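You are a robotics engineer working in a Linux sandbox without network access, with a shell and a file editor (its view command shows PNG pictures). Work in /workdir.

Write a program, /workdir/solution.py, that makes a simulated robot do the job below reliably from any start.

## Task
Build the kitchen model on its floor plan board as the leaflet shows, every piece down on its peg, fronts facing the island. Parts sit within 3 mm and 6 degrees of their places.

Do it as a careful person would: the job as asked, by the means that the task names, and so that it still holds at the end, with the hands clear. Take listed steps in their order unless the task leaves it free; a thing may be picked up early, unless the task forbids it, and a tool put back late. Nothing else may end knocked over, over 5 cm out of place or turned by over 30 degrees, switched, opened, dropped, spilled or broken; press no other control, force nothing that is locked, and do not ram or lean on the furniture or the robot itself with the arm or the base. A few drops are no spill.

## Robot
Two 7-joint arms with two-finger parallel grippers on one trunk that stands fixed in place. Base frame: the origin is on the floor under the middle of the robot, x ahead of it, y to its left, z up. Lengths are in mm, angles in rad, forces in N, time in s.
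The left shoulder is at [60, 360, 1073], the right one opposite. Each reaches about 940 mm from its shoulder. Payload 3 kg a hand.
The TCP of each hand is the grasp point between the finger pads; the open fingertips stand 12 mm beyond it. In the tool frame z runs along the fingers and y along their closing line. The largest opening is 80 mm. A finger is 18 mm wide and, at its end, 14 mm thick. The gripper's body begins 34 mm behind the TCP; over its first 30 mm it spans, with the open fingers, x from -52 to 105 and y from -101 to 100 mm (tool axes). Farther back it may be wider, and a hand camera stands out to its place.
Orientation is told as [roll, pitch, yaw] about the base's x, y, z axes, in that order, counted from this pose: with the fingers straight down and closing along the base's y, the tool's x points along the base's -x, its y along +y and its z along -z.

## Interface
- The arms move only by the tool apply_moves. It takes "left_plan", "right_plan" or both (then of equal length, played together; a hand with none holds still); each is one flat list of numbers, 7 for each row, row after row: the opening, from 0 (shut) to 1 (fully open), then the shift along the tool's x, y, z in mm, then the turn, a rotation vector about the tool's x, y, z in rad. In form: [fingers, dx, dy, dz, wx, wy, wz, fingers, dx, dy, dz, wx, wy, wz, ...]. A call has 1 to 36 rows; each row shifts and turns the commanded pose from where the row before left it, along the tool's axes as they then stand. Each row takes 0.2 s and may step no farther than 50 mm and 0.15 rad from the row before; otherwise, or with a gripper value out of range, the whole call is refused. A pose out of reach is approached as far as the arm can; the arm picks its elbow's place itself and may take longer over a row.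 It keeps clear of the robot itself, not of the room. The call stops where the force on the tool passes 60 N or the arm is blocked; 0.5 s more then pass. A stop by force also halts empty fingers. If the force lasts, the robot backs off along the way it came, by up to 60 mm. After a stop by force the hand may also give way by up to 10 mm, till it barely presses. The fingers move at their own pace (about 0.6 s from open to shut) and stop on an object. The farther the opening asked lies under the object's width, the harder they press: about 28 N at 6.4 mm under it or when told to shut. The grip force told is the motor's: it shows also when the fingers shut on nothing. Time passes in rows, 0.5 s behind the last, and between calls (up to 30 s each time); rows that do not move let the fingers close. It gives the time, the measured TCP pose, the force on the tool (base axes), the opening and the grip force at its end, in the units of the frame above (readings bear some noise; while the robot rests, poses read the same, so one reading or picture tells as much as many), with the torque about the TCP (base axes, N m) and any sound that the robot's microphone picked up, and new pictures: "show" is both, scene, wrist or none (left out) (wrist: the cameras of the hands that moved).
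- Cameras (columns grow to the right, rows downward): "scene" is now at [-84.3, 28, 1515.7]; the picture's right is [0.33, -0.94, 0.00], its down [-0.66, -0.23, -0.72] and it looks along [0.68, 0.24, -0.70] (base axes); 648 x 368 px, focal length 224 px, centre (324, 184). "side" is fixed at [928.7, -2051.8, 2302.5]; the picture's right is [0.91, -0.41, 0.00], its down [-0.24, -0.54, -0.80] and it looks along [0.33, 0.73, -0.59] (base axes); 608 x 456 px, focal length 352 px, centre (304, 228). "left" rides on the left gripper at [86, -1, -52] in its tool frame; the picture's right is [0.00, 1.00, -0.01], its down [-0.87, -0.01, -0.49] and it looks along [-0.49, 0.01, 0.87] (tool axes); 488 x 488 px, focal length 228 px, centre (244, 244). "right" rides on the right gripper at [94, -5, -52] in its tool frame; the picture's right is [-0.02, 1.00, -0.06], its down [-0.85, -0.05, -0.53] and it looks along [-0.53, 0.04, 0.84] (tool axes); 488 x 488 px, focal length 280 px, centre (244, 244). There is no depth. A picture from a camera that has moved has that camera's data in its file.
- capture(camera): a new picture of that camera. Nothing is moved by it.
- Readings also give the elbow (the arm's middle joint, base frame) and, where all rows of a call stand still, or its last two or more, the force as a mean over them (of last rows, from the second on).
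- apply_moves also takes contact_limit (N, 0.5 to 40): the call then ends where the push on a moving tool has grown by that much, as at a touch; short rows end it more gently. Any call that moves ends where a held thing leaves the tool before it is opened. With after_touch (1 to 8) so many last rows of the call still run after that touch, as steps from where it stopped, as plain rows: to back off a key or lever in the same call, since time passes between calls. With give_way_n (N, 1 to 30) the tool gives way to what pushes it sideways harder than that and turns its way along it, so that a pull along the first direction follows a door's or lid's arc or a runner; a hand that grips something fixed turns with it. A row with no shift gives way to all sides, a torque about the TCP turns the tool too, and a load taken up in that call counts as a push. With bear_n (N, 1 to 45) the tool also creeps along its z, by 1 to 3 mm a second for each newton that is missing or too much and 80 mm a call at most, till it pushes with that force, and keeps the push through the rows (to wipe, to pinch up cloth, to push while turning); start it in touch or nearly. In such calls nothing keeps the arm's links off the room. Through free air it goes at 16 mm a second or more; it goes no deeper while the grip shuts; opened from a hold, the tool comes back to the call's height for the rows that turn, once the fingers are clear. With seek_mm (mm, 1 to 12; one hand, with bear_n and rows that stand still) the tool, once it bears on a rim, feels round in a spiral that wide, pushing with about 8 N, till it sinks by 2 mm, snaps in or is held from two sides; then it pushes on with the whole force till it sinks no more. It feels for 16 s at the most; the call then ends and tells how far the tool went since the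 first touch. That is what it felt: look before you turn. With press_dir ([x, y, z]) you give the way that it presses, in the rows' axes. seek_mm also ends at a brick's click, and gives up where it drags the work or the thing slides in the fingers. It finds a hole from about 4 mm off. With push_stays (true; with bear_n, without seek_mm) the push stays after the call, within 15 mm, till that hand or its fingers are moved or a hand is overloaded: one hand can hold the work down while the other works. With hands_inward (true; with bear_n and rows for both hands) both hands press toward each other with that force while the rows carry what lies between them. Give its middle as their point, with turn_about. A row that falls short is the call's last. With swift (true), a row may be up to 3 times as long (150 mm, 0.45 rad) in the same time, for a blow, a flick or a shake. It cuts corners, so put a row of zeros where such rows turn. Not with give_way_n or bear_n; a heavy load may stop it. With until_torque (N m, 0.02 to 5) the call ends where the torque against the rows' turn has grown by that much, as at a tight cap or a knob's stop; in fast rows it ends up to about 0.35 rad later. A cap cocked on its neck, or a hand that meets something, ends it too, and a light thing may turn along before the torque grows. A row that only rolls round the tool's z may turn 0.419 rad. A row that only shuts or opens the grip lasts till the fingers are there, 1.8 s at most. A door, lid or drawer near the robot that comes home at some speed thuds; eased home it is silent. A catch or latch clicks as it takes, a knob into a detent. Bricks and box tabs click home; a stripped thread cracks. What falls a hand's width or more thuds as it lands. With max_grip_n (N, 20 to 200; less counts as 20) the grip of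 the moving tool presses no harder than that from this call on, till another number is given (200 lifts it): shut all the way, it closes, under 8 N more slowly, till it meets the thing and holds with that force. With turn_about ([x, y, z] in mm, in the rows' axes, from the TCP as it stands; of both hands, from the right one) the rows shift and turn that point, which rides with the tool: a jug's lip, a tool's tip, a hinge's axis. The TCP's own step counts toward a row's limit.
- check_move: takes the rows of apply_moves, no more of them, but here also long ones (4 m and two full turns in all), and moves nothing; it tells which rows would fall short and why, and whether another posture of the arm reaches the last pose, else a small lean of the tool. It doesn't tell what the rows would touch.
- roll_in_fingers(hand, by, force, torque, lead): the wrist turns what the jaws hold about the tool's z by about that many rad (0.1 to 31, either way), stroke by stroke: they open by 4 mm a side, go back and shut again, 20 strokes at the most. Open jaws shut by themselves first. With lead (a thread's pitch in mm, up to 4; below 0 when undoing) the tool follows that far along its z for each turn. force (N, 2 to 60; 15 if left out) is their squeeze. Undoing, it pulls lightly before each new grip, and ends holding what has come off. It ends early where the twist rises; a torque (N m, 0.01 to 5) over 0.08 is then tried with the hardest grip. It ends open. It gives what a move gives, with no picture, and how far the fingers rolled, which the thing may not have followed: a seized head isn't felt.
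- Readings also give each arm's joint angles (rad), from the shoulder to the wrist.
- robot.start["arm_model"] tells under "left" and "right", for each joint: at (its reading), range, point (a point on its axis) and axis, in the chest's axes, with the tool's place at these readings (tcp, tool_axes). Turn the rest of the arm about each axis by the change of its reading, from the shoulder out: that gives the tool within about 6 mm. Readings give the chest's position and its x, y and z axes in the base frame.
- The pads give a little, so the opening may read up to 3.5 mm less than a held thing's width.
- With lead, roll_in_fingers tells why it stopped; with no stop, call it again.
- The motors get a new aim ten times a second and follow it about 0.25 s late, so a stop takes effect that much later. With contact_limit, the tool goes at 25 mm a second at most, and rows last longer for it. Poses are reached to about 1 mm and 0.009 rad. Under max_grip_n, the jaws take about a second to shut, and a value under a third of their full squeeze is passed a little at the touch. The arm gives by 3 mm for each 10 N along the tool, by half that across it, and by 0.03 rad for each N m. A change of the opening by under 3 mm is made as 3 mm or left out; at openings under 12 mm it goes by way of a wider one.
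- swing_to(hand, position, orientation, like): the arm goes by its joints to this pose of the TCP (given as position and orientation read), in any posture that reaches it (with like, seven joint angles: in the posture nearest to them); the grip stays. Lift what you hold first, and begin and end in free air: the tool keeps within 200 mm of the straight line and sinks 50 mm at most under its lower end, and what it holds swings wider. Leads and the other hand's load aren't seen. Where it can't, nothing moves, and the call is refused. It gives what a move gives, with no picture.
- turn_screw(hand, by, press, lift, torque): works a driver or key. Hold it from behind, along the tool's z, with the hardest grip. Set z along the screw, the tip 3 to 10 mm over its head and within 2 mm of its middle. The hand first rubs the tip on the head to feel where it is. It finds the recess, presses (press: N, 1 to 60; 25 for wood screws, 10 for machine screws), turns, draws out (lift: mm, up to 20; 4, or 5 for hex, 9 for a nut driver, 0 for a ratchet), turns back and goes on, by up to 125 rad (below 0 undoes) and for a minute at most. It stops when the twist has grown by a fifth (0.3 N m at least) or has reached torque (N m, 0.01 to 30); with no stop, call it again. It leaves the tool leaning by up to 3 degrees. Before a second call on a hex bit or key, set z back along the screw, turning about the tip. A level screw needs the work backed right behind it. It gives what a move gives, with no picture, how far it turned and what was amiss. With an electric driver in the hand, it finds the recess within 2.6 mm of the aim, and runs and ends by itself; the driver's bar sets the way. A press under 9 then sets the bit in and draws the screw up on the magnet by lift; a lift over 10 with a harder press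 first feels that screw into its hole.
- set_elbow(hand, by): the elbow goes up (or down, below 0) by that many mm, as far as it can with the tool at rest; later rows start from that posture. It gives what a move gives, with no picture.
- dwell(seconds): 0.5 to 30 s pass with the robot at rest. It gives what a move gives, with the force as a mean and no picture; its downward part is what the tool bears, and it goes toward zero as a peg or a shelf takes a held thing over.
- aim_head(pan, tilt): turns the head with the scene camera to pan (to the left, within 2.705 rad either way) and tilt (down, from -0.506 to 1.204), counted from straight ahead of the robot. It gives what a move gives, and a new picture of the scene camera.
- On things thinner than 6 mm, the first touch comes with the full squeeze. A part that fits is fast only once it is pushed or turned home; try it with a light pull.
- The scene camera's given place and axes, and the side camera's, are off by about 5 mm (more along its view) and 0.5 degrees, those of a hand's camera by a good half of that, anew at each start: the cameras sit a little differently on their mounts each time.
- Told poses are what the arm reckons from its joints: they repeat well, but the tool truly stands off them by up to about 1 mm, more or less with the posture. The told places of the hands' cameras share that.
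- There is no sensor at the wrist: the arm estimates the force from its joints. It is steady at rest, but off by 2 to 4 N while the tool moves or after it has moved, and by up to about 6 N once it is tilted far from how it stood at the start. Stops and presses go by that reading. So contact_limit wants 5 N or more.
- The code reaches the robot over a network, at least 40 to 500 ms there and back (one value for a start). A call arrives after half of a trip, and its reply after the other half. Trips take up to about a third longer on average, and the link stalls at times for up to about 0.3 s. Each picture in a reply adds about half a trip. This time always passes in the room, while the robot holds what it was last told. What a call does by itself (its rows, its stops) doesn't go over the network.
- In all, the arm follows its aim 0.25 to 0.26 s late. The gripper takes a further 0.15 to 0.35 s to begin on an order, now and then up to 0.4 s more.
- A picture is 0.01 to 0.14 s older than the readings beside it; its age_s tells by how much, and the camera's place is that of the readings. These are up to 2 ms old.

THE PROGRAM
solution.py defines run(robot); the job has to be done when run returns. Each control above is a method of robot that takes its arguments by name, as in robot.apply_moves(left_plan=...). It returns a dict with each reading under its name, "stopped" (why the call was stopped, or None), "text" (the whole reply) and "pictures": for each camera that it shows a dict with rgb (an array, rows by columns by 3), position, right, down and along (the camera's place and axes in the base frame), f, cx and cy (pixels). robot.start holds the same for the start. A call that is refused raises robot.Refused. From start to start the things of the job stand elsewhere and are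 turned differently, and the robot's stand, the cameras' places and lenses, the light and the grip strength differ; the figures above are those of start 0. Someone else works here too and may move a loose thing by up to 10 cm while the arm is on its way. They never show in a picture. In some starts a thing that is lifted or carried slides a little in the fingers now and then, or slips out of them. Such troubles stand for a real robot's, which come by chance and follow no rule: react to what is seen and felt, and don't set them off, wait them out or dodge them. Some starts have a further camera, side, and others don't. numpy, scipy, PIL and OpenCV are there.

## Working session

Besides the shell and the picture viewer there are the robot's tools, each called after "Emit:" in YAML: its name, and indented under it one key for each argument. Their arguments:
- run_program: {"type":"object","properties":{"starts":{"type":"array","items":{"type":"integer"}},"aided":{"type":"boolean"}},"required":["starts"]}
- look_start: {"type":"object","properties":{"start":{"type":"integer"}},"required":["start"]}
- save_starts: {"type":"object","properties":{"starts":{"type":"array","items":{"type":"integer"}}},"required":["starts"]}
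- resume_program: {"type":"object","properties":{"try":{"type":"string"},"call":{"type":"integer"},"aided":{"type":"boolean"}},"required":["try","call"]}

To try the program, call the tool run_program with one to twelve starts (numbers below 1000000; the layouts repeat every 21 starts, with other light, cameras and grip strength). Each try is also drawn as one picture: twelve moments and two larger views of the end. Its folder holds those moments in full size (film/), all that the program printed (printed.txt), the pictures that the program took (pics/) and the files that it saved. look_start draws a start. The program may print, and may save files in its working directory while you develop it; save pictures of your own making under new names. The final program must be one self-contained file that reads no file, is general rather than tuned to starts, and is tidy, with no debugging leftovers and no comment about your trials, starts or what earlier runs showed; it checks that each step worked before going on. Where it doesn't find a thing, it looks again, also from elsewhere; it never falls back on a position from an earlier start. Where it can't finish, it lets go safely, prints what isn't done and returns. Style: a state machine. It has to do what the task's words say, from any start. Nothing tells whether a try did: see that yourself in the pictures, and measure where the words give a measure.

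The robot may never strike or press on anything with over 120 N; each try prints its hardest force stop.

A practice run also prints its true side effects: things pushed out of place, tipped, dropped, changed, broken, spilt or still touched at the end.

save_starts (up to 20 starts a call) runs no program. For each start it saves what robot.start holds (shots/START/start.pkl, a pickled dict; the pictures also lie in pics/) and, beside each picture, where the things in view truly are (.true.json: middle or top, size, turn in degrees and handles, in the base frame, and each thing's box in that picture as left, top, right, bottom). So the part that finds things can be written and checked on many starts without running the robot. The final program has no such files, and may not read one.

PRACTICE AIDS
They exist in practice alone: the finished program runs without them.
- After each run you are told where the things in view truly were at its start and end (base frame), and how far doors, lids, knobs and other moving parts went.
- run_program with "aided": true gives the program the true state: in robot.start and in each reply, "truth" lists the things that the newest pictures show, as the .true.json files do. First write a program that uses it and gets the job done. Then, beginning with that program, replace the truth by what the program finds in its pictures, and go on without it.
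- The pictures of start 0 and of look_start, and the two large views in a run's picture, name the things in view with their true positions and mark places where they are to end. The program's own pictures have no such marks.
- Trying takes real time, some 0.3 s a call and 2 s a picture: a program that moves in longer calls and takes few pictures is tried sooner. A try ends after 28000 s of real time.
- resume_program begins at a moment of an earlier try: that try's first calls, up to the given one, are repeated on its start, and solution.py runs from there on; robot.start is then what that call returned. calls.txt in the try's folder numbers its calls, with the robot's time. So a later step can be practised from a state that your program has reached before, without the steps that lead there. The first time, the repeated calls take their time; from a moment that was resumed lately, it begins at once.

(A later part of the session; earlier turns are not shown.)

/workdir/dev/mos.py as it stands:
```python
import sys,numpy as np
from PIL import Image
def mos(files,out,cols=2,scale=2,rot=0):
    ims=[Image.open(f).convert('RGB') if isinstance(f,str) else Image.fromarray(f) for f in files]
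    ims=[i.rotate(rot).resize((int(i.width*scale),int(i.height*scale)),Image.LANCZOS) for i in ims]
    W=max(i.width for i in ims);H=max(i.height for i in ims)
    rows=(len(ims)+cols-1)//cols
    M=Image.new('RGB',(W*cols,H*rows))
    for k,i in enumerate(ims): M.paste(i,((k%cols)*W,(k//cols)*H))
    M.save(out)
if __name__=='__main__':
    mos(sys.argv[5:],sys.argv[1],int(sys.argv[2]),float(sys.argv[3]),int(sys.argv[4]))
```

Emit:
run_program:
  starts: [22,26,29,34,35,20,21]
  aided: true

```text
start 22: the program ran to its end; ended at 928 s after 560 calls; force stops 0; side effects: none; picture: runs/017_start22/film.png
truly, at the start (base frame, mm): floor plan board middle [625.0, 108.0, 764.0], turned -81.0 degrees; corner block middle [476.0, 472.0, 773.0], turned 29.0 degrees; narrow cabinet block middle [569.0, -150.0, 773.0], turned 25.0 degrees; drawer block middle [560.0, -295.0, 773.0], turned 10.0 degrees; dishwasher block middle [720.0, -136.0, 773.0], turned -104.0 degrees; sink block middle [418.0, 266.0, 773.0], turned 149.0 degrees; wide cabinet block middle [501.0, 382.0, 773.0], turned 11.0 degrees; microwave block middle [599.0, 363.0, 806.0], turned -59.0 degrees; fridge block middle [681.0, 326.0, 806.0], turned 130.0 degrees; oven block middle [561.0, 300.0, 806.0], turned 126.0 degrees; pantry block middle [502.0, 273.0, 806.0], turned 102.0 degrees; cupboard wall block middle [856.0, 388.0, 773.0], turned -168.0 degrees; island block middle [479.0, -223.0, 772.0], turned -89.0 degrees; model island slab middle [634.0, -274.0, 757.0], turned -178.0 degrees; hob block middle [653.0, -199.0, 754.0], turned 0.0 degrees; model bowl piece middle [750.0, -228.0, 757.0], turned -68.0 degrees
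truly, at the end (base frame, mm): floor plan board middle [625.0, 108.0, 764.0], turned -81.0 degrees; corner block middle [476.0, 472.0, 773.0], turned 29.0 degrees; narrow cabinet block middle [569.0, -150.0, 773.0], turned 25.0 degrees; drawer block middle [560.0, -295.0, 773.0], turned 10.0 degrees; dishwasher block middle [720.0, -136.0, 773.0], turned -104.0 degrees; sink block middle [418.0, 266.0, 773.0], turned 149.0 degrees; wide cabinet block middle [501.0, 382.0, 773.0], turned 11.0 degrees; microwave block middle [614.0, 8.0, 819.0], turned -120.0 degrees; fridge block middle [453.0, 60.0, 806.0], turned -120.0 degrees; oven block middle [482.0, -18.0, 806.0], turned -120.0 degrees; pantry block middle [502.0, 273.0, 806.0], turned 102.0 degrees; cupboard wall block middle [725.0, 567.0, 761.0], turned -85.0 degrees; island block middle [479.0, -223.0, 772.0], turned -89.0 degrees; model island slab middle [634.0, -274.0, 757.0], turned -178.0 degrees; hob block middle [653.0, -199.0, 754.0], turned 0.0 degrees; model stool piece middle [459.0, -88.0, 769.0], turned -86.0 degrees
scoop: the left arm was stopped (stopped in row 11 (left hand): the force on the tool changed by as much as was asked; the commanded pose now lies on the row's line, as far along as the tool got)
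scoop: the fingers haven't got the wall squarely
scoop: the fingers haven't got the wall squarely
scoop: the fingers haven't got the wall squarely
scoop: the fingers haven't got the wall squarely
scoop: the fingers haven't got the wall squarely
scoop: the fingers haven't got the wall squarely
Not on their pegs: corner, narrow cabinet, drawers, dishwasher, sink, wide cabinet, wall, microwave, fridge, oven, pantry, island, slab, bowl, hob, left stool, right stool

start 26: the program ran to its end; ended at 635 s after 415 calls; force stops 0; side effects: none; picture: runs/017_start26/film.png
truly, at the start (base frame, mm): floor plan board middle [770.0, 227.0, 747.0], turned -89.0 degrees; corner block middle [553.0, 522.0, 756.0], turned 133.0 degrees; narrow cabinet block middle [569.0, -35.0, 756.0], turned 151.0 degrees; drawer block middle [615.0, 145.0, 756.0], turned -85.0 degrees; dishwasher block middle [702.0, 482.0, 756.0], turned -157.0 degrees; sink block middle [559.0, 59.0, 756.0], turned -111.0 degrees; wide cabinet block middle [736.0, -41.0, 756.0], turned -173.0 degrees; microwave block middle [947.0, 398.0, 788.0], turned -175.0 degrees; fridge block middle [566.0, 300.0, 788.0], turned -46.0 degrees; oven block middle [693.0, 589.0, 788.0], turned 168.0 degrees; pantry block middle [621.0, 490.0, 788.0], turned 44.0 degrees; cupboard wall block middle [847.0, 544.0, 747.0], turned -111.0 degrees; island block middle [623.0, -241.0, 754.0], turned 137.0 degrees; model island slab middle [830.0, 1.0, 740.0], turned 82.0 degrees; hob block middle [751.0, -104.0, 737.0], turned 143.0 degrees; model bowl piece middle [771.0, 10.0, 740.0], turned 100.0 degrees
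truly, at the end (base frame, mm): floor plan board middle [770.0, 227.0, 747.0], turned -89.0 degrees; corner block middle [553.0, 522.0, 756.0], turned 133.0 degrees; narrow cabinet block middle [569.0, -35.0, 756.0], turned 151.0 degrees; drawer block middle [615.0, 145.0, 756.0], turned -85.0 degrees; dishwasher block middle [702.0, 482.0, 756.0], turned -157.0 degrees; sink block middle [559.0, 59.0, 756.0], turned -111.0 degrees; wide cabinet block middle [736.0, -41.0, 756.0], turned -173.0 degrees; microwave block middle [947.0, 398.0, 788.0], turned -175.0 degrees; fridge block middle [566.0, 300.0, 788.0], turned -46.0 degrees; oven block middle [772.0, 123.0, 801.0], turned 61.0 degrees; pantry block middle [556.0, 400.0, 788.0], turned 60.0 degrees; cupboard wall block middle [857.0, 304.0, 801.0], turned -89.0 degrees; island block middle [623.0, -241.0, 754.0], turned 137.0 degrees; model island slab middle [830.0, 1.0, 740.0], turned 82.0 degrees; hob block middle [751.0, -104.0, 737.0], turned 143.0 degrees; model bowl piece middle [771.0, 10.0, 740.0], turned 100.0 degrees
scoop: the fingers haven't got the wall squarely
set_down: something is under the wall
Not on their pegs: corner, narrow cabinet, drawers, dishwasher, sink, wide cabinet, microwave, fridge, oven, pantry, island, slab, bowl, hob, left stool, right stool

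start 29: the program crashed; ended at 198 s after 134 calls; force stops 0; side effects: none; picture: runs/017_start29/film.png
truly, at the start (base frame, mm): floor plan board middle [687.0, 196.0, 754.0], turned 12.0 degrees; corner block middle [642.0, 569.0, 764.0], turned 110.0 degrees; narrow cabinet block middle [570.0, -218.0, 764.0], turned -162.0 degrees; drawer block middle [853.0, -59.0, 764.0], turned -58.0 degrees; dishwasher block middle [712.0, 428.0, 764.0], turned -64.0 degrees; sink block middle [658.0, 484.0, 764.0], turned -141.0 degrees; wide cabinet block middle [610.0, -141.0, 764.0], turned 55.0 degrees; microwave block middle [614.0, 339.0, 795.0], turned -169.0 degrees; fridge block middle [562.0, 518.0, 795.0], turned 26.0 degrees; oven block middle [571.0, 410.0, 795.0], turned 43.0 degrees; pantry block middle [604.0, 634.0, 795.0], turned -72.0 degrees; cupboard wall block middle [908.0, 471.0, 752.0], turned 3.0 degrees; island block middle [679.0, -170.0, 762.0], turned 55.0 degrees; model island slab middle [756.0, -28.0, 748.0], turned -93.0 degrees; hob block middle [840.0, -134.0, 745.0], turned -15.0 degrees; model bowl piece middle [788.0, -98.0, 748.0], turned 165.0 degrees
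truly, at the end (base frame, mm): floor plan board middle [687.0, 196.0, 754.0], turned 12.0 degrees; corner block middle [642.0, 569.0, 764.0], turned 110.0 degrees; narrow cabinet block middle [570.0, -218.0, 764.0], turned -162.0 degrees; drawer block middle [853.0, -59.0, 764.0], turned -58.0 degrees; dishwasher block middle [712.0, 428.0, 764.0], turned -64.0 degrees; sink block middle [658.0, 484.0, 764.0], turned -141.0 degrees; wide cabinet block middle [610.0, -141.0, 764.0], turned 55.0 degrees; microwave block middle [614.0, 339.0, 795.0], turned -169.0 degrees; fridge block middle [562.0, 518.0, 795.0], turned 26.0 degrees; oven block middle [571.0, 410.0, 795.0], turned 43.0 degrees; pantry block middle [604.0, 634.0, 795.0], turned -72.0 degrees; cupboard wall block middle [908.0, 471.0, 752.0], turned 3.0 degrees; island block middle [679.0, -170.0, 762.0], turned 55.0 degrees; model island slab middle [756.0, -28.0, 748.0], turned -93.0 degrees; hob block middle [840.0, -134.0, 745.0], turned -15.0 degrees; model bowl piece middle [788.0, -98.0, 748.0], turned 165.0 degrees
reach: the right arm has no clear way
Traceback (most recent call last):
  File "solution.py", line 2851, in run
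    Test(spy(robot)).run()
    ~~~~~~~~~~~~~~~~~~~~^^
  File "solution.py", line 2466, in run
    state = getattr(self, state.name.lower())()
  File "solution.py", line 2524, in search
    found = lookout.find(shots, fallen)
  File "solution.py", line 2009, in find
    for name, (_, T) in search.find(names, lambda name: self.ways_to_rest(name, fallen)).items():
                        ~~~~~~~~~~~^^^^^^^^^^^^^^^^^^^^^^^^^^^^^^^^^^^^^^^^^^^^^^^^^^^^^
  File "solution.py", line 1131, in find
    for merit, T in self.candidates(name, ways(name), len(names) + 1) if self.plausible(name, merit, T)]
                    ~~~~~~~~~~~~~~~^^^^^^^^^^^^^^^^^^^^^^^^^^^^^^^^^^
  File "solution.py", line 1119, in candidates
    guesses = sorted((g for way in ways for g in self.guesses(name, *way, count)), key=lambda g: -g[0])
  File "solution.py", line 1119, in <genexpr>
    guesses = sorted((g for way in ways for g in self.guesses(name, *way, count)), key=lambda g: -g[0])
                                                 ~~~~~~~~~~~~^^^^^^^^^^^^^^^^^^^
  File "solution.py", line 1082, in guesses
    filled = self.filled(shape, T)[self.MARGIN:-self.MARGIN, self.MARGIN:-self.MARGIN]
             ~~~~~~~~~~~~~~~~~~~~~^^^^^^^^^^^^^^^^^^^^^^^^^^^^^^^^^^^^^^^^^^^^^^^^^^^^
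IndexError: too many indices for array: array is 0-dimensional, but 2 were indexed

start 34: the program ran to its end; ended at 913 s after 529 calls; force stops 0; side effects: none; picture: runs/017_start34/film.png
truly, at the start (base frame, mm): floor plan board middle [549.0, 107.0, 759.0], turned 153.0 degrees; corner block middle [440.0, 517.0, 767.0], turned 112.0 degrees; narrow cabinet block middle [496.0, -252.0, 767.0], turned -16.0 degrees; drawer block middle [384.0, -231.0, 767.0], turned 26.0 degrees; dishwasher block middle [653.0, 430.0, 767.0], turned -126.0 degrees; sink block middle [355.0, 412.0, 767.0], turned -103.0 degrees; wide cabinet block middle [420.0, -164.0, 767.0], turned -127.0 degrees; microwave block middle [350.0, 138.0, 797.0], turned 5.0 degrees; fridge block middle [382.0, 253.0, 797.0], turned -159.0 degrees; oven block middle [370.0, 350.0, 797.0], turned -156.0 degrees; pantry block middle [436.0, 442.0, 797.0], turned -55.0 degrees; cupboard wall block middle [637.0, 336.0, 763.0], turned -169.0 degrees; island block middle [600.0, -268.0, 766.0], turned 108.0 degrees; model island slab middle [559.0, -122.0, 753.0], turned -80.0 degrees; hob block middle [636.0, -126.0, 750.0], turned -82.0 degrees; model bowl piece middle [436.0, -211.0, 752.0], turned -158.0 degrees
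truly, at the end (base frame, mm): floor plan board middle [549.0, 107.0, 759.0], turned 153.0 degrees; corner block middle [440.0, 517.0, 767.0], turned 112.0 degrees; narrow cabinet block middle [496.0, -252.0, 767.0], turned -16.0 degrees; drawer block middle [384.0, -231.0, 767.0], turned 26.0 degrees; dishwasher block middle [670.0, 216.0, 767.0], turned -60.0 degrees; sink block middle [355.0, 412.0, 767.0], turned -103.0 degrees; wide cabinet block middle [420.0, -164.0, 767.0], turned -127.0 degrees; microwave block middle [350.0, 138.0, 797.0], turned 5.0 degrees; fridge block middle [382.0, 253.0, 797.0], turned -159.0 degrees; oven block middle [370.0, 350.0, 797.0], turned -156.0 degrees; pantry block middle [436.0, 442.0, 797.0], turned -55.0 degrees; cupboard wall block middle [765.0, 549.0, 757.0], turned 89.0 degrees; island block middle [600.0, -268.0, 766.0], turned 108.0 degrees; model island slab middle [559.0, -122.0, 753.0], turned -80.0 degrees; hob block middle [636.0, -126.0, 750.0], turned -82.0 degrees; model bowl piece middle [436.0, -211.0, 752.0], turned -158.0 degrees
scoop: the fingers haven't got the wall squarely
scoop: the fingers haven't got the wall squarely
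scoop: the fingers haven't got the wall squarely
scoop: the fingers haven't got the wall squarely
scoop: the fingers haven't got the wall squarely
Not on their pegs: corner, narrow cabinet, drawers, dishwasher, sink, wide cabinet, wall, microwave, fridge, oven, pantry, island, slab, bowl, hob, left stool, right stool

start 35: the program ran to its end; ended at 924 s after 625 calls; force stops 0; side effects: none; picture: runs/017_start35/film.png
truly, at the start (base frame, mm): floor plan board middle [725.0, 147.0, 745.0], turned -84.0 degrees; corner block middle [706.0, 552.0, 754.0], turned -162.0 degrees; narrow cabinet block middle [794.0, -198.0, 754.0], turned 9.0 degrees; drawer block middle [570.0, 313.0, 754.0], turned -93.0 degrees; dishwasher block middle [732.0, 344.0, 754.0], turned -43.0 degrees; sink block middle [570.0, 146.0, 754.0], turned 81.0 degrees; wide cabinet block middle [669.0, -98.0, 754.0], turned -59.0 degrees; microwave block middle [921.0, 148.0, 786.0], turned -121.0 degrees; fridge block middle [609.0, 391.0, 786.0], turned 64.0 degrees; oven block middle [602.0, 523.0, 786.0], turned -164.0 degrees; pantry block middle [945.0, 249.0, 786.0], turned -2.0 degrees; cupboard wall block middle [814.0, 454.0, 745.0], turned -172.0 degrees; island block middle [583.0, -147.0, 753.0], turned 131.0 degrees; model island slab middle [727.0, -211.0, 738.0], turned 82.0 degrees; hob block middle [606.0, -267.0, 735.0], turned -104.0 degrees; model bowl piece middle [680.0, -155.0, 738.0], turned -139.0 degrees
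truly, at the end (base frame, mm): floor plan board middle [725.0, 147.0, 745.0], turned -84.0 degrees; corner block middle [653.0, 326.0, 754.0], turned -179.0 degrees; narrow cabinet block middle [794.0, -198.0, 754.0], turned 9.0 degrees; drawer block middle [570.0, 313.0, 754.0], turned -93.0 degrees; dishwasher block middle [732.0, 344.0, 754.0], turned -43.0 degrees; sink block middle [570.0, 146.0, 754.0], turned 81.0 degrees; wide cabinet block middle [669.0, -98.0, 754.0], turned -59.0 degrees; microwave block middle [921.0, 148.0, 786.0], turned -121.0 degrees; fridge block middle [712.0, 49.0, 799.0], turned -28.0 degrees; oven block middle [572.0, -16.0, 786.0], turned -29.0 degrees; pantry block middle [945.0, 249.0, 786.0], turned -2.0 degrees; cupboard wall block middle [614.0, 559.0, 743.0], turned -90.0 degrees; island block middle [583.0, -147.0, 753.0], turned 131.0 degrees; model island slab middle [727.0, -211.0, 738.0], turned 82.0 degrees; hob block middle [606.0, -267.0, 735.0], turned -104.0 degrees; model stool piece middle [744.0, -24.0, 750.0], turned 131.0 degrees
scoop: the fingers haven't got the wall squarely
scoop: the fingers haven't got the wall squarely
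scoop: the fingers haven't got the wall squarely
scoop: the fingers haven't got the wall squarely
scoop: the fingers haven't got the wall squarely
Not on their pegs: corner, narrow cabinet, drawers, dishwasher, sink, wide cabinet, wall, microwave, fridge, oven, pantry, island, slab, bowl, hob, left stool, right stool

start 20: the program ran to its end; ended at 930 s after 534 calls; force stops 0; side effects: none; picture: runs/017_start20/film.png
truly, at the start (base frame, mm): floor plan board middle [526.0, 126.0, 763.0], turned -109.0 degrees; corner block middle [476.0, 411.0, 772.0], turned 29.0 degrees; narrow cabinet block middle [436.0, -88.0, 772.0], turned -146.0 degrees; drawer block middle [350.0, 72.0, 772.0], turned 55.0 degrees; dishwasher block middle [589.0, 464.0, 772.0], turned -8.0 degrees; sink block middle [445.0, -283.0, 772.0], turned 57.0 degrees; wide cabinet block middle [319.0, -250.0, 772.0], turned 42.0 degrees; microwave block middle [494.0, 358.0, 801.0], turned 166.0 degrees; fridge block middle [510.0, 516.0, 801.0], turned -21.0 degrees; oven block middle [782.0, 235.0, 801.0], turned -28.0 degrees; pantry block middle [697.0, 165.0, 801.0], turned 51.0 degrees; cupboard wall block middle [700.0, 353.0, 763.0], turned 170.0 degrees; island block middle [714.0, 449.0, 770.0], turned 163.0 degrees; model island slab middle [558.0, -135.0, 757.0], turned 68.0 degrees; hob block middle [462.0, -174.0, 754.0], turned -109.0 degrees; model bowl piece middle [634.0, -220.0, 757.0], turned -29.0 degrees
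truly, at the end (base frame, mm): floor plan board middle [526.0, 126.0, 763.0], turned -109.0 degrees; corner block middle [476.0, 411.0, 772.0], turned 29.0 degrees; narrow cabinet block middle [436.0, -88.0, 772.0], turned -146.0 degrees; drawer block middle [350.0, 72.0, 772.0], turned 55.0 degrees; dishwasher block middle [589.0, 464.0, 772.0], turned -8.0 degrees; sink block middle [445.0, -283.0, 772.0], turned 57.0 degrees; wide cabinet block middle [319.0, -250.0, 772.0], turned 42.0 degrees; microwave block middle [494.0, 358.0, 801.0], turned 166.0 degrees; fridge block middle [510.0, 516.0, 801.0], turned -21.0 degrees; oven block middle [782.0, 235.0, 801.0], turned -28.0 degrees; pantry block middle [697.0, 165.0, 801.0], turned 51.0 degrees; cupboard wall block middle [695.0, 536.0, 761.0], turned 99.0 degrees; island block middle [827.0, 343.0, 770.0], turned 30.0 degrees; model island slab middle [558.0, -135.0, 757.0], turned 68.0 degrees; hob block middle [462.0, -174.0, 754.0], turned -109.0 degrees; model stool piece middle [388.0, -81.0, 768.0], turned 10.0 degrees
scoop: the fingers haven't got the wall squarely
reach: the left arm was stopped (stopped in row 1 (left hand): the arm was blocked (forearm on something outside); the commanded pose is now the measured one)
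scoop: the fingers haven't got the wall squarely
Not on their pegs: corner, narrow cabinet, drawers, dishwasher, sink, wide cabinet, wall, microwave, fridge, oven, pantry, island, slab, bowl, hob, left stool, right stool

start 21: the program ran to its end; ended at 912 s after 597 calls; force stops 0; side effects: none; picture: runs/017_start21/film.png
truly, at the start (base frame, mm): floor plan board middle [744.0, 172.0, 750.0], turned -66.0 degrees; corner block middle [556.0, 383.0, 759.0], turned 31.0 degrees; narrow cabinet block middle [646.0, -46.0, 759.0], turned -64.0 degrees; drawer block middle [557.0, 437.0, 759.0], turned -105.0 degrees; dishwasher block middle [588.0, 181.0, 759.0], turned -94.0 degrees; sink block middle [824.0, -40.0, 759.0], turned -165.0 degrees; wide cabinet block middle [691.0, 417.0, 759.0], turned -169.0 degrees; microwave block middle [691.0, 633.0, 789.0], turned 80.0 degrees; fridge block middle [534.0, 614.0, 789.0], turned -115.0 degrees; oven block middle [704.0, 479.0, 789.0], turned 151.0 degrees; pantry block middle [741.0, 589.0, 789.0], turned 173.0 degrees; cupboard wall block middle [794.0, 398.0, 764.0], turned 55.0 degrees; island block middle [739.0, -83.0, 757.0], turned -102.0 degrees; model island slab middle [695.0, -168.0, 744.0], turned 1.0 degrees; hob block middle [878.0, -54.0, 741.0], turned 94.0 degrees; model bowl piece middle [835.0, -200.0, 744.0], turned 153.0 degrees
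truly, at the end (base frame, mm): floor plan board middle [744.0, 172.0, 750.0], turned -66.0 degrees; corner block middle [556.0, 383.0, 759.0], turned 31.0 degrees; narrow cabinet block middle [646.0, -46.0, 759.0], turned -64.0 degrees; drawer block middle [557.0, 437.0, 759.0], turned -105.0 degrees; dishwasher block middle [588.0, 181.0, 759.0], turned -94.0 degrees; sink block middle [824.0, -40.0, 759.0], turned -165.0 degrees; wide cabinet block middle [710.0, 366.0, 759.0], turned -89.0 degrees; microwave block middle [791.0, 95.0, 801.0], turned -30.0 degrees; fridge block middle [534.0, 614.0, 789.0], turned -115.0 degrees; oven block middle [720.0, 73.0, 801.0], turned -120.0 degrees; pantry block middle [616.0, -213.0, 789.0], turned 0.0 degrees; cupboard wall block middle [662.0, 603.0, 748.0], turned 95.0 degrees; island block middle [739.0, -83.0, 757.0], turned -102.0 degrees; model island slab middle [695.0, -168.0, 744.0], turned 1.0 degrees; hob block middle [878.0, -54.0, 741.0], turned 94.0 degrees; model stool piece middle [636.0, 380.0, 755.0], turned 92.0 degrees
slide: the left arm was stopped (it fell short)
scoop: the fingers haven't got the wall squarely
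scoop: the fingers haven't got the wall squarely
scoop: the fingers haven't got the wall squarely
Not on their pegs: corner, narrow cabinet, drawers, dishwasher, sink, wide cabinet, wall, microwave, fridge, oven, pantry, island, slab, bowl, hob, left stool, right stool
```

```bash
cd /workdir; for s in 34 26; do echo == $s; grep -h "stroke\|closed\|TRUE moved wall\|TROUBLE\|tipping" runs/017_start$s/log.txt | sed 's/np.float64//g' | cut -c1-170 | head -48; done; cat dev/tq.py
```

```text
== 34
tipping 5.231 ('slide', (3.7), (1.4), (0.1)) ('dishwasher',)
closed 27.6 28.534 [ 0.8 -0.1  1.3]
tipping 5.231 ('slide', (3.7), (1.4), (0.1)) ()
stroke touch True [ 0.09 -0.15  4.45] [-0.9 -0.7  1.3]
  TRUE moved wall [637.0, 336.0, 763.0] -> [636.0, 337.0, 766.0] -169.0 -> -172.0 tilt 90
stroke wiped [ 0.74  1.43 -0.15 -0.23 -0.    0.08] [-0.6  0.4  7.7] want [679.52 454.4  759.29] 89.717
  TRUE moved wall [636.0, 337.0, 766.0] -> [675.0, 454.0, 759.0] -172.0 -> 95.0 tilt 90
  TRUE moved wall [675.0, 454.0, 759.0] -> [671.0, 453.0, 757.0] 95.0 -> 95.0 tilt 78
tipping 3.54 ('scoop', 1, 76, 584) ()
stroke touch True [ 0.14 -0.87 -0.08] [-0.2  0.4  2. ]
stroke push True [  1.42 -16.81  -0.18] [ 0.8 -0.8  3.4]
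  TRUE moved wall [671.0, 453.0, 757.0] -> [662.0, 512.0, 757.0] 95.0 -> 100.0 tilt 78
stroke 80.0 True 79.6 [ 0.6 -0.5  1.8]
  TRUE moved wall [662.0, 512.0, 757.0] -> [660.0, 520.0, 757.0] 100.0 -> 100.0 tilt 78
stroke 16 True 16.0 [1.8 0.  2.3]
closed 0.0 15.218 [ 1.4 -0.8  2.3]
TROUBLE SCOOP the fingers haven't got the wall squarely
tipping 4.305 ('slide', (2.7), (0.2), (1.4)) ()
stroke touch True [0.51 0.02 0.18] [ 0.4 -0.3  2.5]
  TRUE moved wall [660.0, 520.0, 757.0] -> [660.0, 521.0, 760.0] 100.0 -> 98.0 tilt 90
stroke wiped [-0.37 -0.85 -0.06  0.32  0.23 -0.23] [3.1 1.8 5.4] want [619.81 514.69 759.29] 89.717
  TRUE moved wall [660.0, 521.0, 760.0] -> [621.0, 515.0, 759.0] 98.0 -> 87.0 tilt 90
  TRUE moved wall [621.0, 515.0, 759.0] -> [618.0, 516.0, 757.0] 87.0 -> 87.0 tilt 78
tipping 2.471 ('scoop', 1, 16, 516) ()
stroke touch True [ 0.43 -0.4  -0.06] [ 0.2 -0.4  2.2]
stroke push False [-0.3   7.38  0.34] [ 1.8 -0.4  2.1]
  TRUE moved wall [618.0, 516.0, 757.0] -> [618.0, 540.0, 757.0] 87.0 -> 87.0 tilt 78
stroke 80.0 True 80.0 [ 1.7 -0.2  2.6]
  TRUE moved wall [618.0, 540.0, 757.0] -> [618.0, 549.0, 757.0] 87.0 -> 86.0 tilt 78
stroke 16 True 16.2 [0.7 0.5 1.9]
closed 0.0 15.218 [0.7 0.5 1.8]
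TROUBLE SCOOP the fingers haven't got the wall squarely
tipping 4.526 ('slide', (2.7), (0.5), (1.3)) ()
stroke touch True [ 0.53 -0.4   0.18] [0.5 1.7 2. ]
  TRUE moved wall [618.0, 549.0, 757.0] -> [618.0, 549.0, 760.0] 86.0 -> 84.0 tilt 90
stroke wiped [ 0.09  0.45 -0.11  0.08  0.23  0.25] [-1.3  0.5  7.7] want [709.81 514.25 759.29] 89.717
  TRUE moved wall [618.0, 549.0, 760.0] -> [709.0, 515.0, 759.0] 84.0 -> 88.0 tilt 90
  TRUE moved wall [709.0, 515.0, 759.0] -> [707.0, 515.0, 757.0] 88.0 -> 88.0 tilt 78
tipping 2.521 ('scoop', 1, 17, 604) ()
stroke touch True [-0.75  0.29  0.11] [0.  0.2 2. ]
stroke push False [0.82 6.71 0.31] [-1.4 -0.5  0.9]
  TRUE moved wall [707.0, 515.0, 757.0] -> [707.0, 539.0, 757.0] 88.0 -> 88.0 tilt 78
stroke 80.0 True 79.6 [0.3 0.4 0.8]
  TRUE moved wall [707.0, 539.0, 757.0] -> [706.0, 548.0, 757.0] 88.0 -> 87.0 tilt 78
stroke 16 True 16.0 [-0.3 -0.6  1.2]
closed 0.0 15.218 [-0.2 -0.5  1.2]
TROUBLE SCOOP the fingers haven't got the wall squarely
tipping 4.393 ('slide', (2.7), (0.4), (1.3)) ()
== 26
tipping 4.88 ('slide', (2.4), (0.6), (1.9)) ('oven',)
closed 36.7 36.463 [-1.2  0.8  1.7]
tipping 4.88 ('slide', (2.4), (0.6), (1.9)) ()
stroke touch True [ 0.76 -0.16 -0.01] [-0.1 -2.9  0. ]
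  TRUE moved wall [847.0, 544.0, 747.0] -> [846.0, 544.0, 748.0] -111.0 -> -111.0 tilt 90
stroke wiped [ 1.36 -2.11 -1.02  0.06 -0.06  0.08] [ 2.2 -4.7  6.2] want [815.64 604.14 747.29] -89.292
  TRUE moved wall [846.0, 544.0, 748.0] -> [816.0, 597.0, 748.0] -111.0 -> -97.0 tilt 90
  TRUE moved wall [816.0, 597.0, 748.0] -> [818.0, 597.0, 744.0] -97.0 -> -97.0 tilt 78
tipping 2.432 ('scoop', 1, 20, 637) ('pantry',)
closed 25.8 26.045 [-1.3 -0.1  0.6]
tipping 2.432 ('scoop', 1, 20, 637) ()
stroke touch True [-0.17  0.46 -0.32] [-0.4 -0.3  0.3]
stroke push False [0.17 8.07 0.08] [-0.4 -2.8  0.1]
  TRUE moved wall [818.0, 597.0, 744.0] -> [822.0, 625.0, 744.0] -97.0 -> -97.0 tilt 78
stroke 80.0 True 79.9 [-0.4 -2.8 -1.2]
  TRUE moved wall [822.0, 625.0, 744.0] -> [825.0, 633.0, 744.0] -97.0 -> -95.0 tilt 78
stroke 16 True 15.6 [ 0.4 -1.7  0.1]
closed 0.0 16.669 [ 0.5 -1.7  0.1]
TROUBLE SCOOP the fingers haven't got the wall squarely
tipping 7.292 ('scoop', 1, 0, 648) ()
stroke touch True [-0.07 -0.54 -0.11] [-1.  -1.3 -1.1]
stroke push False [-0.19  7.19 -0.01] [-0.8 -1.8 -1.2]
  TRUE moved wall [825.0, 633.0, 744.0] -> [826.0, 641.0, 744.0] -95.0 -> -95.0 tilt 78
stroke 80.0 True 79.9 [ 0.6 -4.5 -0.4]
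  TRUE moved wall [826.0, 641.0, 744.0] -> [830.0, 646.0, 756.0] -95.0 -> -89.0 tilt 78
stroke 16 True 16.0 [ 1.9 -6.7  0.3]
  TRUE moved wall [830.0, 646.0, 756.0] -> [827.0, 650.0, 767.0] -89.0 -> -84.0 tilt 78
closed 16.0 16.669 [ 1.6 -6.8  0.2]
  TRUE moved wall [827.0, 650.0, 767.0] -> [800.0, 538.0, 806.0] -84.0 -> 48.0 tilt 86
TROUBLE SET_DOWN something is under the wall
  TRUE moved wall [800.0, 538.0, 806.0] -> [803.0, 542.0, 808.0] 48.0 -> 93.0 tilt 88
  TRUE moved wall [803.0, 542.0, 808.0] -> [807.0, 541.0, 783.0] 93.0 -> -150.0 tilt 90
closed 31.3 31.254 [-1.2 -0.7  0.8]
  TRUE moved wall [807.0, 541.0, 783.0] -> [796.0, 542.0, 841.0] -150.0 -> -90.0 tilt 1
  TRUE moved wall [796.0, 542.0, 841.0] -> [797.0, 542.0, 788.0] -90.0 -> -90.0 tilt 0
closed 31.3 31.254 [-1.  -0.1  0.1]
  TRUE moved wall [797.0, 542.0, 788.0] -> [858.0, 306.0, 849.0] -90.0 -> -88.0 tilt 0
  TRUE moved wall [858.0, 306.0, 849.0] -> [858.0, 306.0, 823.0] -88.0 -> -88.0 tilt 0
  TRUE moved wall [858.0, 306.0, 823.0] -> [857.0, 304.0, 801.0] -88.0 -> -89.0 tilt 0
import sys,re
from rl import *
def attempts(run):
    out=[];cur=None
    for l in open(f'../runs/{run}/log.txt'):
        if l.startswith('stroke touch'): cur=[];out.append(cur)
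        elif l.startswith('=='): cur=None
        elif cur is not None and l.startswith('  pic'): cur.append(int(l.split()[1]))
    return out
if __name__=='__main__':
    ims=[];cols=0
    for a in sys.argv[1:]:
        run,k=a.split(':');R=Run(run);ns=attempts(run)[int(k)];cols=max(cols,len(ns))
        ims+=[R.f[n] for n in ns]
    mos(ims,'/tmp/m.png',4,0.85,180)
```

```bash
cd /workdir/dev; python3 tq.py 017_start34:3 017_start26:2; cd ..; for s in 22 35 20 21; do echo == $s; grep -h "stroke push\|wiped\|TRUE moved wall\|TROUBLE\|tipping.*()$" runs/017_start$s/log.txt | sed 's/np.float64//g; s/TRUE moved wall.*\] -> \[/[/' | cut -c1-130 | head -22; done
```

```text
== 22
tipping 8.589 ('slide', (2.5), (3.5), (2.6)) ()
  [856.0, 388.0, 772.0] -168.0 -> -169.0 tilt 93
stroke wiped [-1.41  0.16 -1.26  0.   -0.34 -0.01] [ 0.2 -1.2  6.7] want [760.7  523.75 764.52] -83.832
  [772.0, 521.0, 765.0] -169.0 -> -89.0 tilt 90
  [775.0, 521.0, 761.0] -89.0 -> -89.0 tilt 78
tipping 2.436 ('scoop', 1, 19, 598) ()
TROUBLE SCOOP the left arm was stopped (stopped in row 11 (left hand): the force on the tool changed by as much as was asked; the 
tipping 3.172 ('scoop', -1, 19, 599) ()
stroke push False [-0.03  7.24  0.02] [-3.1  1.1 -0.3]
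  [777.0, 547.0, 761.0] -89.0 -> -89.0 tilt 78
  [778.0, 557.0, 761.0] -89.0 -> -88.0 tilt 78
TROUBLE SCOOP the fingers haven't got the wall squarely
tipping 6.137 ('scoop', 1, 0, 605) ()
stroke push False [-0.53  7.96  0.15] [-3.5  0.7 -0.5]
  [778.0, 564.0, 761.0] -88.0 -> -88.0 tilt 78
  [778.0, 573.0, 761.0] -88.0 -> -87.0 tilt 78
TROUBLE SCOOP the fingers haven't got the wall squarely
tipping 4.522 ('slide', (2.5), (0.4), (1.7)) ()
  [778.0, 574.0, 765.0] -87.0 -> -85.0 tilt 90
stroke wiped [ 1.08 -0.87  3.45  0.62 -0.06 -0.2 ] [-0.8  3.3  5.8] want [730.87 520.53 764.52] -83.832
  [752.0, 539.0, 761.0] -85.0 -> -87.0 tilt 78
tipping 5.709 ('scoop', -1, 1, 581) ()
== 35
tipping 3.51 ('slide', (2.4), (0.5), (0.5)) ()
  [815.0, 453.0, 746.0] -172.0 -> -171.0 tilt 90
stroke wiped [-0.09 -1.13 -0.23 -0.   -0.11 -0.19] [-3.1 -2.5  5.5] want [817.94 549.43 745.98] -92.309
  [821.0, 549.0, 746.0] -171.0 -> -92.0 tilt 90
  [822.0, 548.0, 743.0] -92.0 -> -92.0 tilt 78
tipping 2.455 ('scoop', 1, 20, 645) ()
stroke push False [-0.25  7.35  0.54] [-0.1 -2.8  0.4]
  [824.0, 576.0, 743.0] -92.0 -> -92.0 tilt 78
  [825.0, 584.0, 743.0] -92.0 -> -92.0 tilt 78
TROUBLE SCOOP the fingers haven't got the wall squarely
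tipping 4.497 ('slide', (2.5), (0.3), (1.7)) ()
  [827.0, 586.0, 746.0] -92.0 -> -88.0 tilt 90
stroke wiped [-0.31 -1.6  -0.17 -0.05 -0.   -0.14] [ 1.2 -1.1  7.5] want [787.97 550.63 745.98] 87.691
  [792.0, 552.0, 746.0] -88.0 -> -88.0 tilt 90
  [794.0, 552.0, 743.0] -88.0 -> -88.0 tilt 78
tipping 3.964 ('scoop', 1, 14, 625) ()
stroke push False [0.12 7.26 0.89] [-0.7 -3.5  1.2]
  [794.0, 574.0, 743.0] -88.0 -> -88.0 tilt 78
  [794.0, 583.0, 743.0] -88.0 -> -87.0 tilt 78
TROUBLE SCOOP the fingers haven't got the wall squarely
tipping 4.11 ('slide', (2.6), (0.3), (1.3)) ()
  [798.0, 585.0, 746.0] -87.0 -> -84.0 tilt 90
== 20
tipping 4.458 ('slide', (3.7), (0.7), (0.1)) ()
stroke wiped [-0.02 -0.29  1.03  0.46 -0.   -0.18] [2.  0.9 5.5] want [731.8  446.91 764.2 ] -95.517
  [721.0, 363.0, 764.0] 171.0 -> -177.0 tilt 90
  [721.0, 361.0, 761.0] -177.0 -> -177.0 tilt 78
tipping 4.351 ('slide', (3.7), (0.5), (0.1)) ()
tipping 4.347 ('slide', (3.7), (0.5), (0.1)) ()
tipping 4.351 ('slide', (3.7), (0.5), (0.1)) ()
  [719.0, 361.0, 764.0] -177.0 -> -179.0 tilt 90
stroke wiped [-0.55  1.69  1.03 -0.17  0.   -0.29] [ 4.3 -2.1  8. ] want [731.8  446.91 764.2 ] 84.483
  [728.0, 432.0, 764.0] -179.0 -> 105.0 tilt 90
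  [726.0, 432.0, 761.0] 105.0 -> 105.0 tilt 78
tipping 3.921 ('slide', (3.7), (0.2), (0.0)) ()
  [727.0, 432.0, 764.0] 105.0 -> 106.0 tilt 90
stroke wiped [-1.81  0.03  0.93 -0.34 -0.29 -0.08] [ 6.  -0.9  6.3] want [701.94 449.8  764.2 ] 84.483
  [716.0, 437.0, 764.0] 106.0 -> 95.0 tilt 89
  [713.0, 437.0, 761.0] 95.0 -> 95.0 tilt 78
tipping 3.8 ('slide', (2.7), (0.4), (0.7)) ()
  [713.0, 438.0, 764.0] 95.0 -> 93.0 tilt 90
stroke wiped [-0.36 -0.35  0.63  0.11 -0.11  0.36] [ 2.  -0.9  6.3] want [707.71 509.52 764.2 ] 84.483
  [710.0, 464.0, 764.0] 93.0 -> 90.0 tilt 90
  [707.0, 465.0, 761.0] 90.0 -> 90.0 tilt 78
tipping 3.295 ('scoop', 1, 60, 610) ()
== 21
tipping 4.59 ('slide', (3.5), (0.9), (0.3)) ()
  [795.0, 397.0, 765.0] 55.0 -> 54.0 tilt 90
TROUBLE SLIDE the left arm was stopped (it fell short)
  [815.0, 473.0, 762.0] 54.0 -> 32.0 tilt 88
tipping 3.975 ('slide', (3.5), (0.5), (0.0)) ()
  [820.0, 481.0, 762.0] 32.0 -> 39.0 tilt 65
stroke wiped [ 0.36  0.4  10.07  0.29  0.11  0.07] [ 1.9 -1.   1.5] want [819.05 560.55 751.78] -83.352
  [851.0, 498.0, 756.0] 39.0 -> 32.0 tilt 70
  [853.0, 497.0, 754.0] 32.0 -> 31.0 tilt 78
tipping 4.358 ('slide', (3.1), (0.7), (0.6)) ()
  [855.0, 500.0, 756.0] 31.0 -> 28.0 tilt 89
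stroke wiped [ 0.53 -1.55  0.17  0.52 -0.   -0.1 ] [ 2.  -1.5  7.1] want [782.31 616.68 751.78] 96.648
  [788.0, 606.0, 751.0] 28.0 -> 97.0 tilt 89
  [784.0, 606.0, 748.0] 97.0 -> 97.0 tilt 78
tipping 3.458 ('slide', (2.6), (0.3), (0.6)) ()
  [782.0, 608.0, 751.0] 97.0 -> 95.0 tilt 90
stroke wiped [-0.3  -1.86  0.27  0.23 -0.   -0.18] [ 3.8 -1.3  4.6] want [722.71 609.73 751.78] 96.648
  [722.0, 612.0, 751.0] 95.0 -> 95.0 tilt 90
  [719.0, 612.0, 748.0] 95.0 -> 95.0 tilt 78
tipping 2.511 ('scoop', 1, 15, 643) ()
stroke push True [ 0.08 -5.59 -0.4 ] [ 0.2 -1.8  2. ]
  [718.0, 625.0, 748.0] 95.0 -> 95.0 tilt 78
```

View /tmp/m.png

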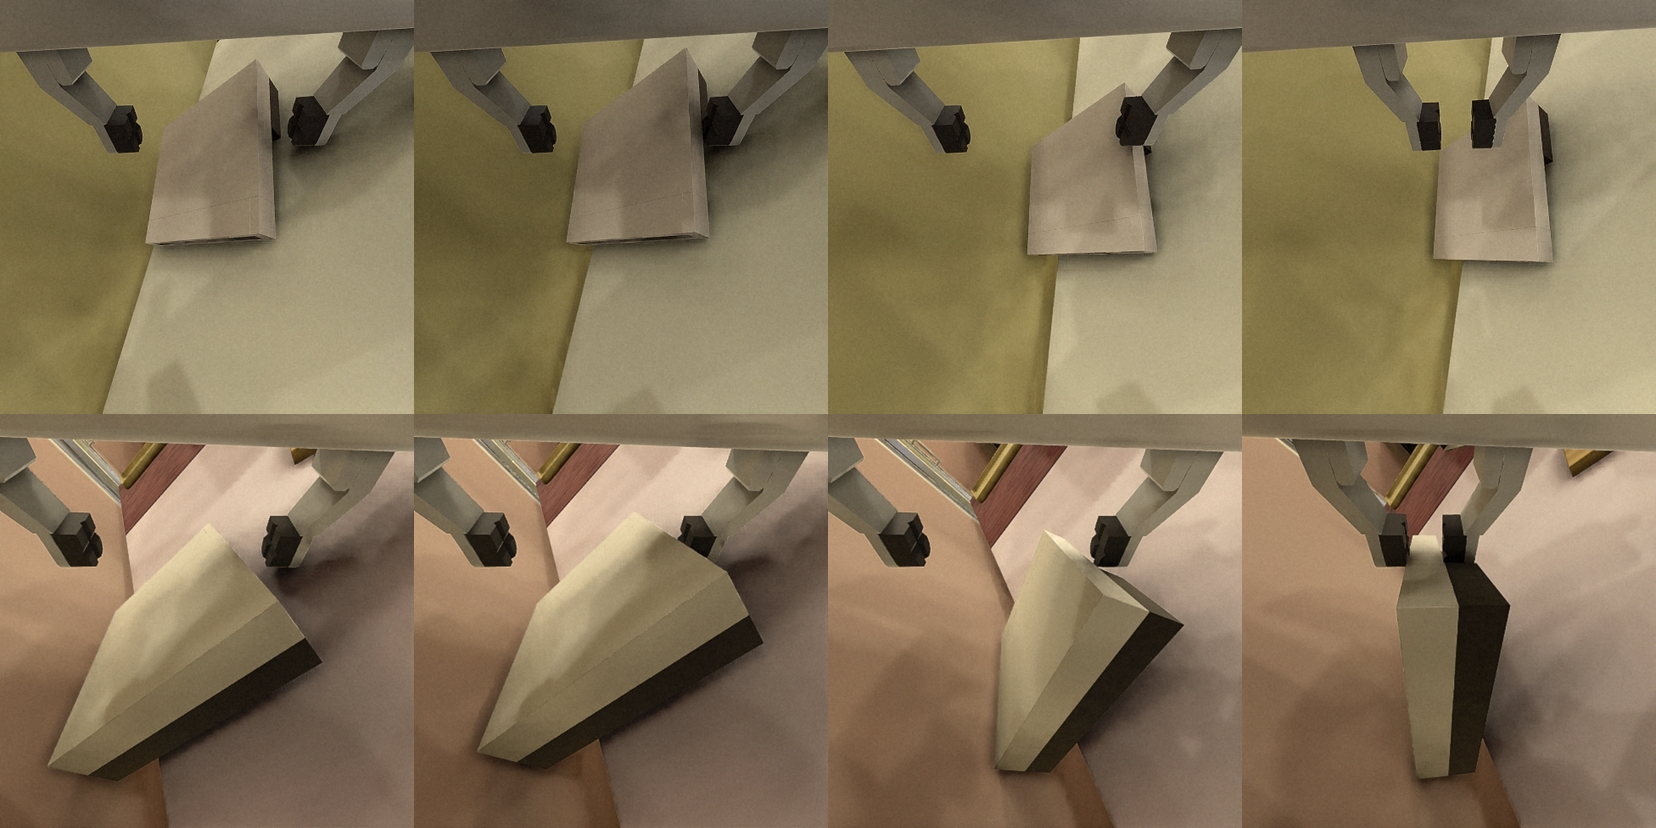

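```bash
cd /workdir/dev; cat rl.py; cat src/30_find.py | sed -n 60,127p
```

```text
"""load a run's shots"""
from lib import *
import pickle,glob
from PIL import Image
from mos import mos
class Run:
    def __init__(s,name):
        s.d=sorted(glob.glob('/workdir/runs/'+name))[-1];f=open(s.d+'/shots.pkl','rb');s.start=pickle.load(f);s.m={}
        try:
            while 1: m=pickle.load(f);s.m[m['n']]=m
        except (EOFError,pickle.UnpicklingError): pass
        fs=sorted((f for f in glob.glob(s.d+'/pics/*.png') if not f.split('/')[-1].startswith('000_')),key=lambda f:int(f.split('/')[-1].split('_')[0]));s.f=dict(zip(s.m,fs[2:]))
    def scene(s,n):
        m=s.m[n]['scene'];S=Scene(m['table'],m['poses']['board'],m['scale']);S.table=m['table'];S.leaflet=m['leaflet'];S.poses=dict(m['poses']);S.seated=list(m['seated']);return S
    def pic(s,n):
        m=s.m[n];T=m['told']
        return dict(rgb=np.array(Image.open(s.f[n]).convert('RGB')),position=T[:3,3],right=T[:3,0],down=T[:3,1],along=T[:3,2],f=m['f'],cx=m['centre'][0]+.5,cy=m['centre'][1]+.5)
    def shot(s,n):
        m=s.m[n];b=Boxes();b.__dict__.update(m['blockers']);sh=Shot(s.pic(n),m['mount'],m['tool'],b);sh.n=n
        if m['scene']: S=s.scene(n);sh.balance(S.table,S.screens()+S.boxes('board')[:1])
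        return sh
    def ns(s,a=0,b=1e9): return [n for n in s.m if a<=n<=b]
    def shots(s,a,b): return [s.shot(n) for n in s.ns(a,b)]
    def truth(s,n): return {TRUE_NAMES.get(t['name'],t['name']):t for t in s.m[n]['truth']}
    def capture(s,camera):
        n=[n for n in s.m if s.m[n]['cam']==camera][0];p=s.pic(n)
        R=Rotation.from_euler("xyz",s.start[camera+"_orientation"]).as_matrix()@FINGERS_DOWN
        T=pose(s.start[camera+'_position'],R)@inv(s.m[n]['tool']);p['position']=apply(T,p['position'])
        for k in('right','down','along'):p[k]=T[:3,:3]@p[k]
        return dict(pictures={camera:p})
    def arms(s): return [Arm(s,h) for h in HANDS]
def over(shot,items,c=None,half=None,size=360,S=None):
    """items: (shape,T,colour); crop round c"""
    if c is None: p=shot.centre;r=244
    else: p=shot.project(np.array(c,float));r=half*shot.f/apply(inv(shot.camera),c)[2]
    k=size/2/r;M=np.array([[k,0,size/2-k*p[0]],[0,k,size/2-k*p[1]]])
    im=cv2.warpAffine(shot.rgb,M,(size,size),flags=cv2.INTER_CUBIC)
    for shape,T,col,*bl in items:
        for q in outline_in(shot,shape,T,bl[0] if bl else Boxes())[2]: cv2.circle(im,tuple(np.int32(np.round((q-p)*k+size/2)).tolist()),1,col,-1)
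    im=im[::-1,::-1].copy();cv2.putText(im,str(getattr(shot,'n','')),(3,14),0,.5,(255,255,0));return im
def show(R,ns,name=None,half=60,size=360,cols=4,draw=True,c=None):
    ims=[]
    for n in ns:
        S=R.scene(n);sh=R.shot(n)
        it=[(S.kit[k],T,(0,255,0) if k==name else (0,160,255),S.screens(k)) for k,T in S.poses.items() if draw and (k==name or draw==2)]
        ims.append(over(sh,it,c if c is not None else S.middle(name) if name in S.poses else None,half,size))
    mos(ims,'/tmp/o.png',cols,1)
def recal(R):
    """replace the mounts by the present calibration"""
    import lib
    shots=[R.shot(n) for n in R.ns()[4:16]];S=R.scene(R.ns()[5]);M={h:np.zeros(6) for h in HANDS}
    for s in shots: s.mount=M[R.m[s.n]['cam']]
    B,sc=fit_board(shots,S.board,S.scale,(8,6,4));B,sc=fit_board(shots,B,sc,CALIBRATION_REACHES,list(M.values()))
    for m in R.m.values(): m['mount']=M[m['cam']]
    return B,sc
            return np.concatenate([m.errors(m.shot.tool) for m in pads] + [
                0.4 * m.errors(seen @ pose(R=np.eye(3) * grown / size)) for m, seen in zip(matches, as_seen(x, placed))])

        x = robust_solve(errors, x, spread, max(0.4 * reach, 0.6))
    fit_board.fit = [agreement([shot], BOARD.scaled(size), seen)[0] for shot, seen in zip(shots, as_seen(x, T))]  #DEV
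    return moved(x)


def find_board(shots):
    """The board in pictures from afar, tried at several heights: agreement, pose and scale."""
    (_, guess, size), shot = max(((guess_board(shot, USUAL_HEIGHT), shot) for shot in shots), key=lambda g: g[0][0])
    fits = []
    for factor in np.linspace(0.9, 1.1, 9):
        board = pose(shot.eye + factor * (guess[:3, 3] - shot.eye), guess[:3, :3])
        board, scale = fit_board(shots, board, size * factor, (6, 4, 3))
        fits.append((agreement(shots, BOARD.scaled(scale), board, slack=1.5)[0], board, scale))
    return max(fits, key=lambda fit: fit[0])


def find_table(shots, board):
    """The table top's pose: the rectangle round the board that follows the most edges."""
    step = 5.0
    grid = level_grid(board[:2, 3] - 800, board[:2, 3] + 800, step, board[2, 3])
    strength, count = np.zeros((3,) + grid.shape[:2], np.float32), np.full(grid.shape[:2], 0.5, np.float32)
    for shot in shots:
        seen = ndimage.binary_erosion(shot.sees(grid.reshape(-1, 3)).reshape(grid.shape[:2]), iterations=3)
        image = cv2.GaussianBlur(np.log(shot.channel("colour", shot.project(grid)) + 20), (0, 0), 1.2)
        dy, dx = np.gradient(image, axis=(0, 1))
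        tensor = np.array([dx * dx, dx * dy, dy * dy]).sum(3)
        strength += seen * tensor / (tensor[0] + tensor[2] + 0.03 ** 2)
        count += seen
    xx, xy, yy = strength / count
    best, half = (-1, None), 120
    for yaw in np.radians(np.arange(-40, 41, 1.0)):
        across = (xx - yy) * np.cos(2 * yaw) + 2 * xy * np.sin(2 * yaw)
        ring = np.int32(np.round(rectangle(*TABLE_SIZE) @ rot_z(yaw)[:2, :2].T / step + half))
        pattern = np.zeros((2 * half, 2 * half), np.float32)
        for i in range(4):
            cv2.line(pattern, ring[i - 1].tolist(), ring[i].tolist(), -1.0 if i % 2 else 1.0)
        _, merit, _, (column, row) = cv2.minMaxLoc(cv2.matchTemplate(np.float32(across), pattern, cv2.TM_CCORR))
        merit /= np.abs(pattern).sum()
        if merit > best[0]:
            best = (merit, pose(grid[row + half, column + half], rot_z(yaw)))
    return fit_pose(shots, TABLE, best[1], LEAFLET.at(best[1] @ LEAFLET_PLACE), [20, 20, 0, 0, 0, 0.05], (6, 4, 3))


def find_leaflet(shots, table):
    """The pose of the leaflet's left foot: where the shots agree best about what is printed on the leaning sheet."""
    y, z = np.meshgrid(np.arange(90, -400, -4.0), np.arange(15, 260, 7.0))
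    sheet = np.stack([0 * y, y, z], -1).reshape(-1, 3) @ LEAFLET.axes[0].T
    views = [(shot, shot.free_of(Boxes()), cv2.GaussianBlur(np.float32(shot.rgb.mean(2)), (0, 0), 1.3))
             for shot in shots if apply(inv(table), shot.eye)[0] < 40]

    def contrast(T):
        points, total, count = apply(T, sheet), 0.0 * y, 0.0
        for shot, free, image in views:
            seen = sample(free, shot.project(points)).reshape(y.shape)
            image = np.log(sample(image, shot.project(points)).reshape(y.shape) + 20)
            total, count = total + seen * np.tanh(12 * (image - cv2.GaussianBlur(image, (0, 0), 3))), count + seen
        return total / (count + 3)

    best = table @ LEAFLET_PLACE
    for steps in ([pose((x, 0, 0)) for x in range(-50, 91, 5)],
                  [nudged(np.eye(4), np.array([0, 0, 0, 0, 0, a / 50]), LEAFLET.centres[0]) for a in range(-5, 6)],
                  [pose((x, 0, 0)) for x in range(-8, 9, 2)]):
        best = max((best @ step for step in steps), key=lambda T: np.mean(contrast(T)[y < 0] ** 2))
    margin = contrast(best).mean(0)[y[0] > -80]
    return best @ pose((0, y[0, np.argmax(margin > 0.6 * margin.max())] + 5, 0))
```

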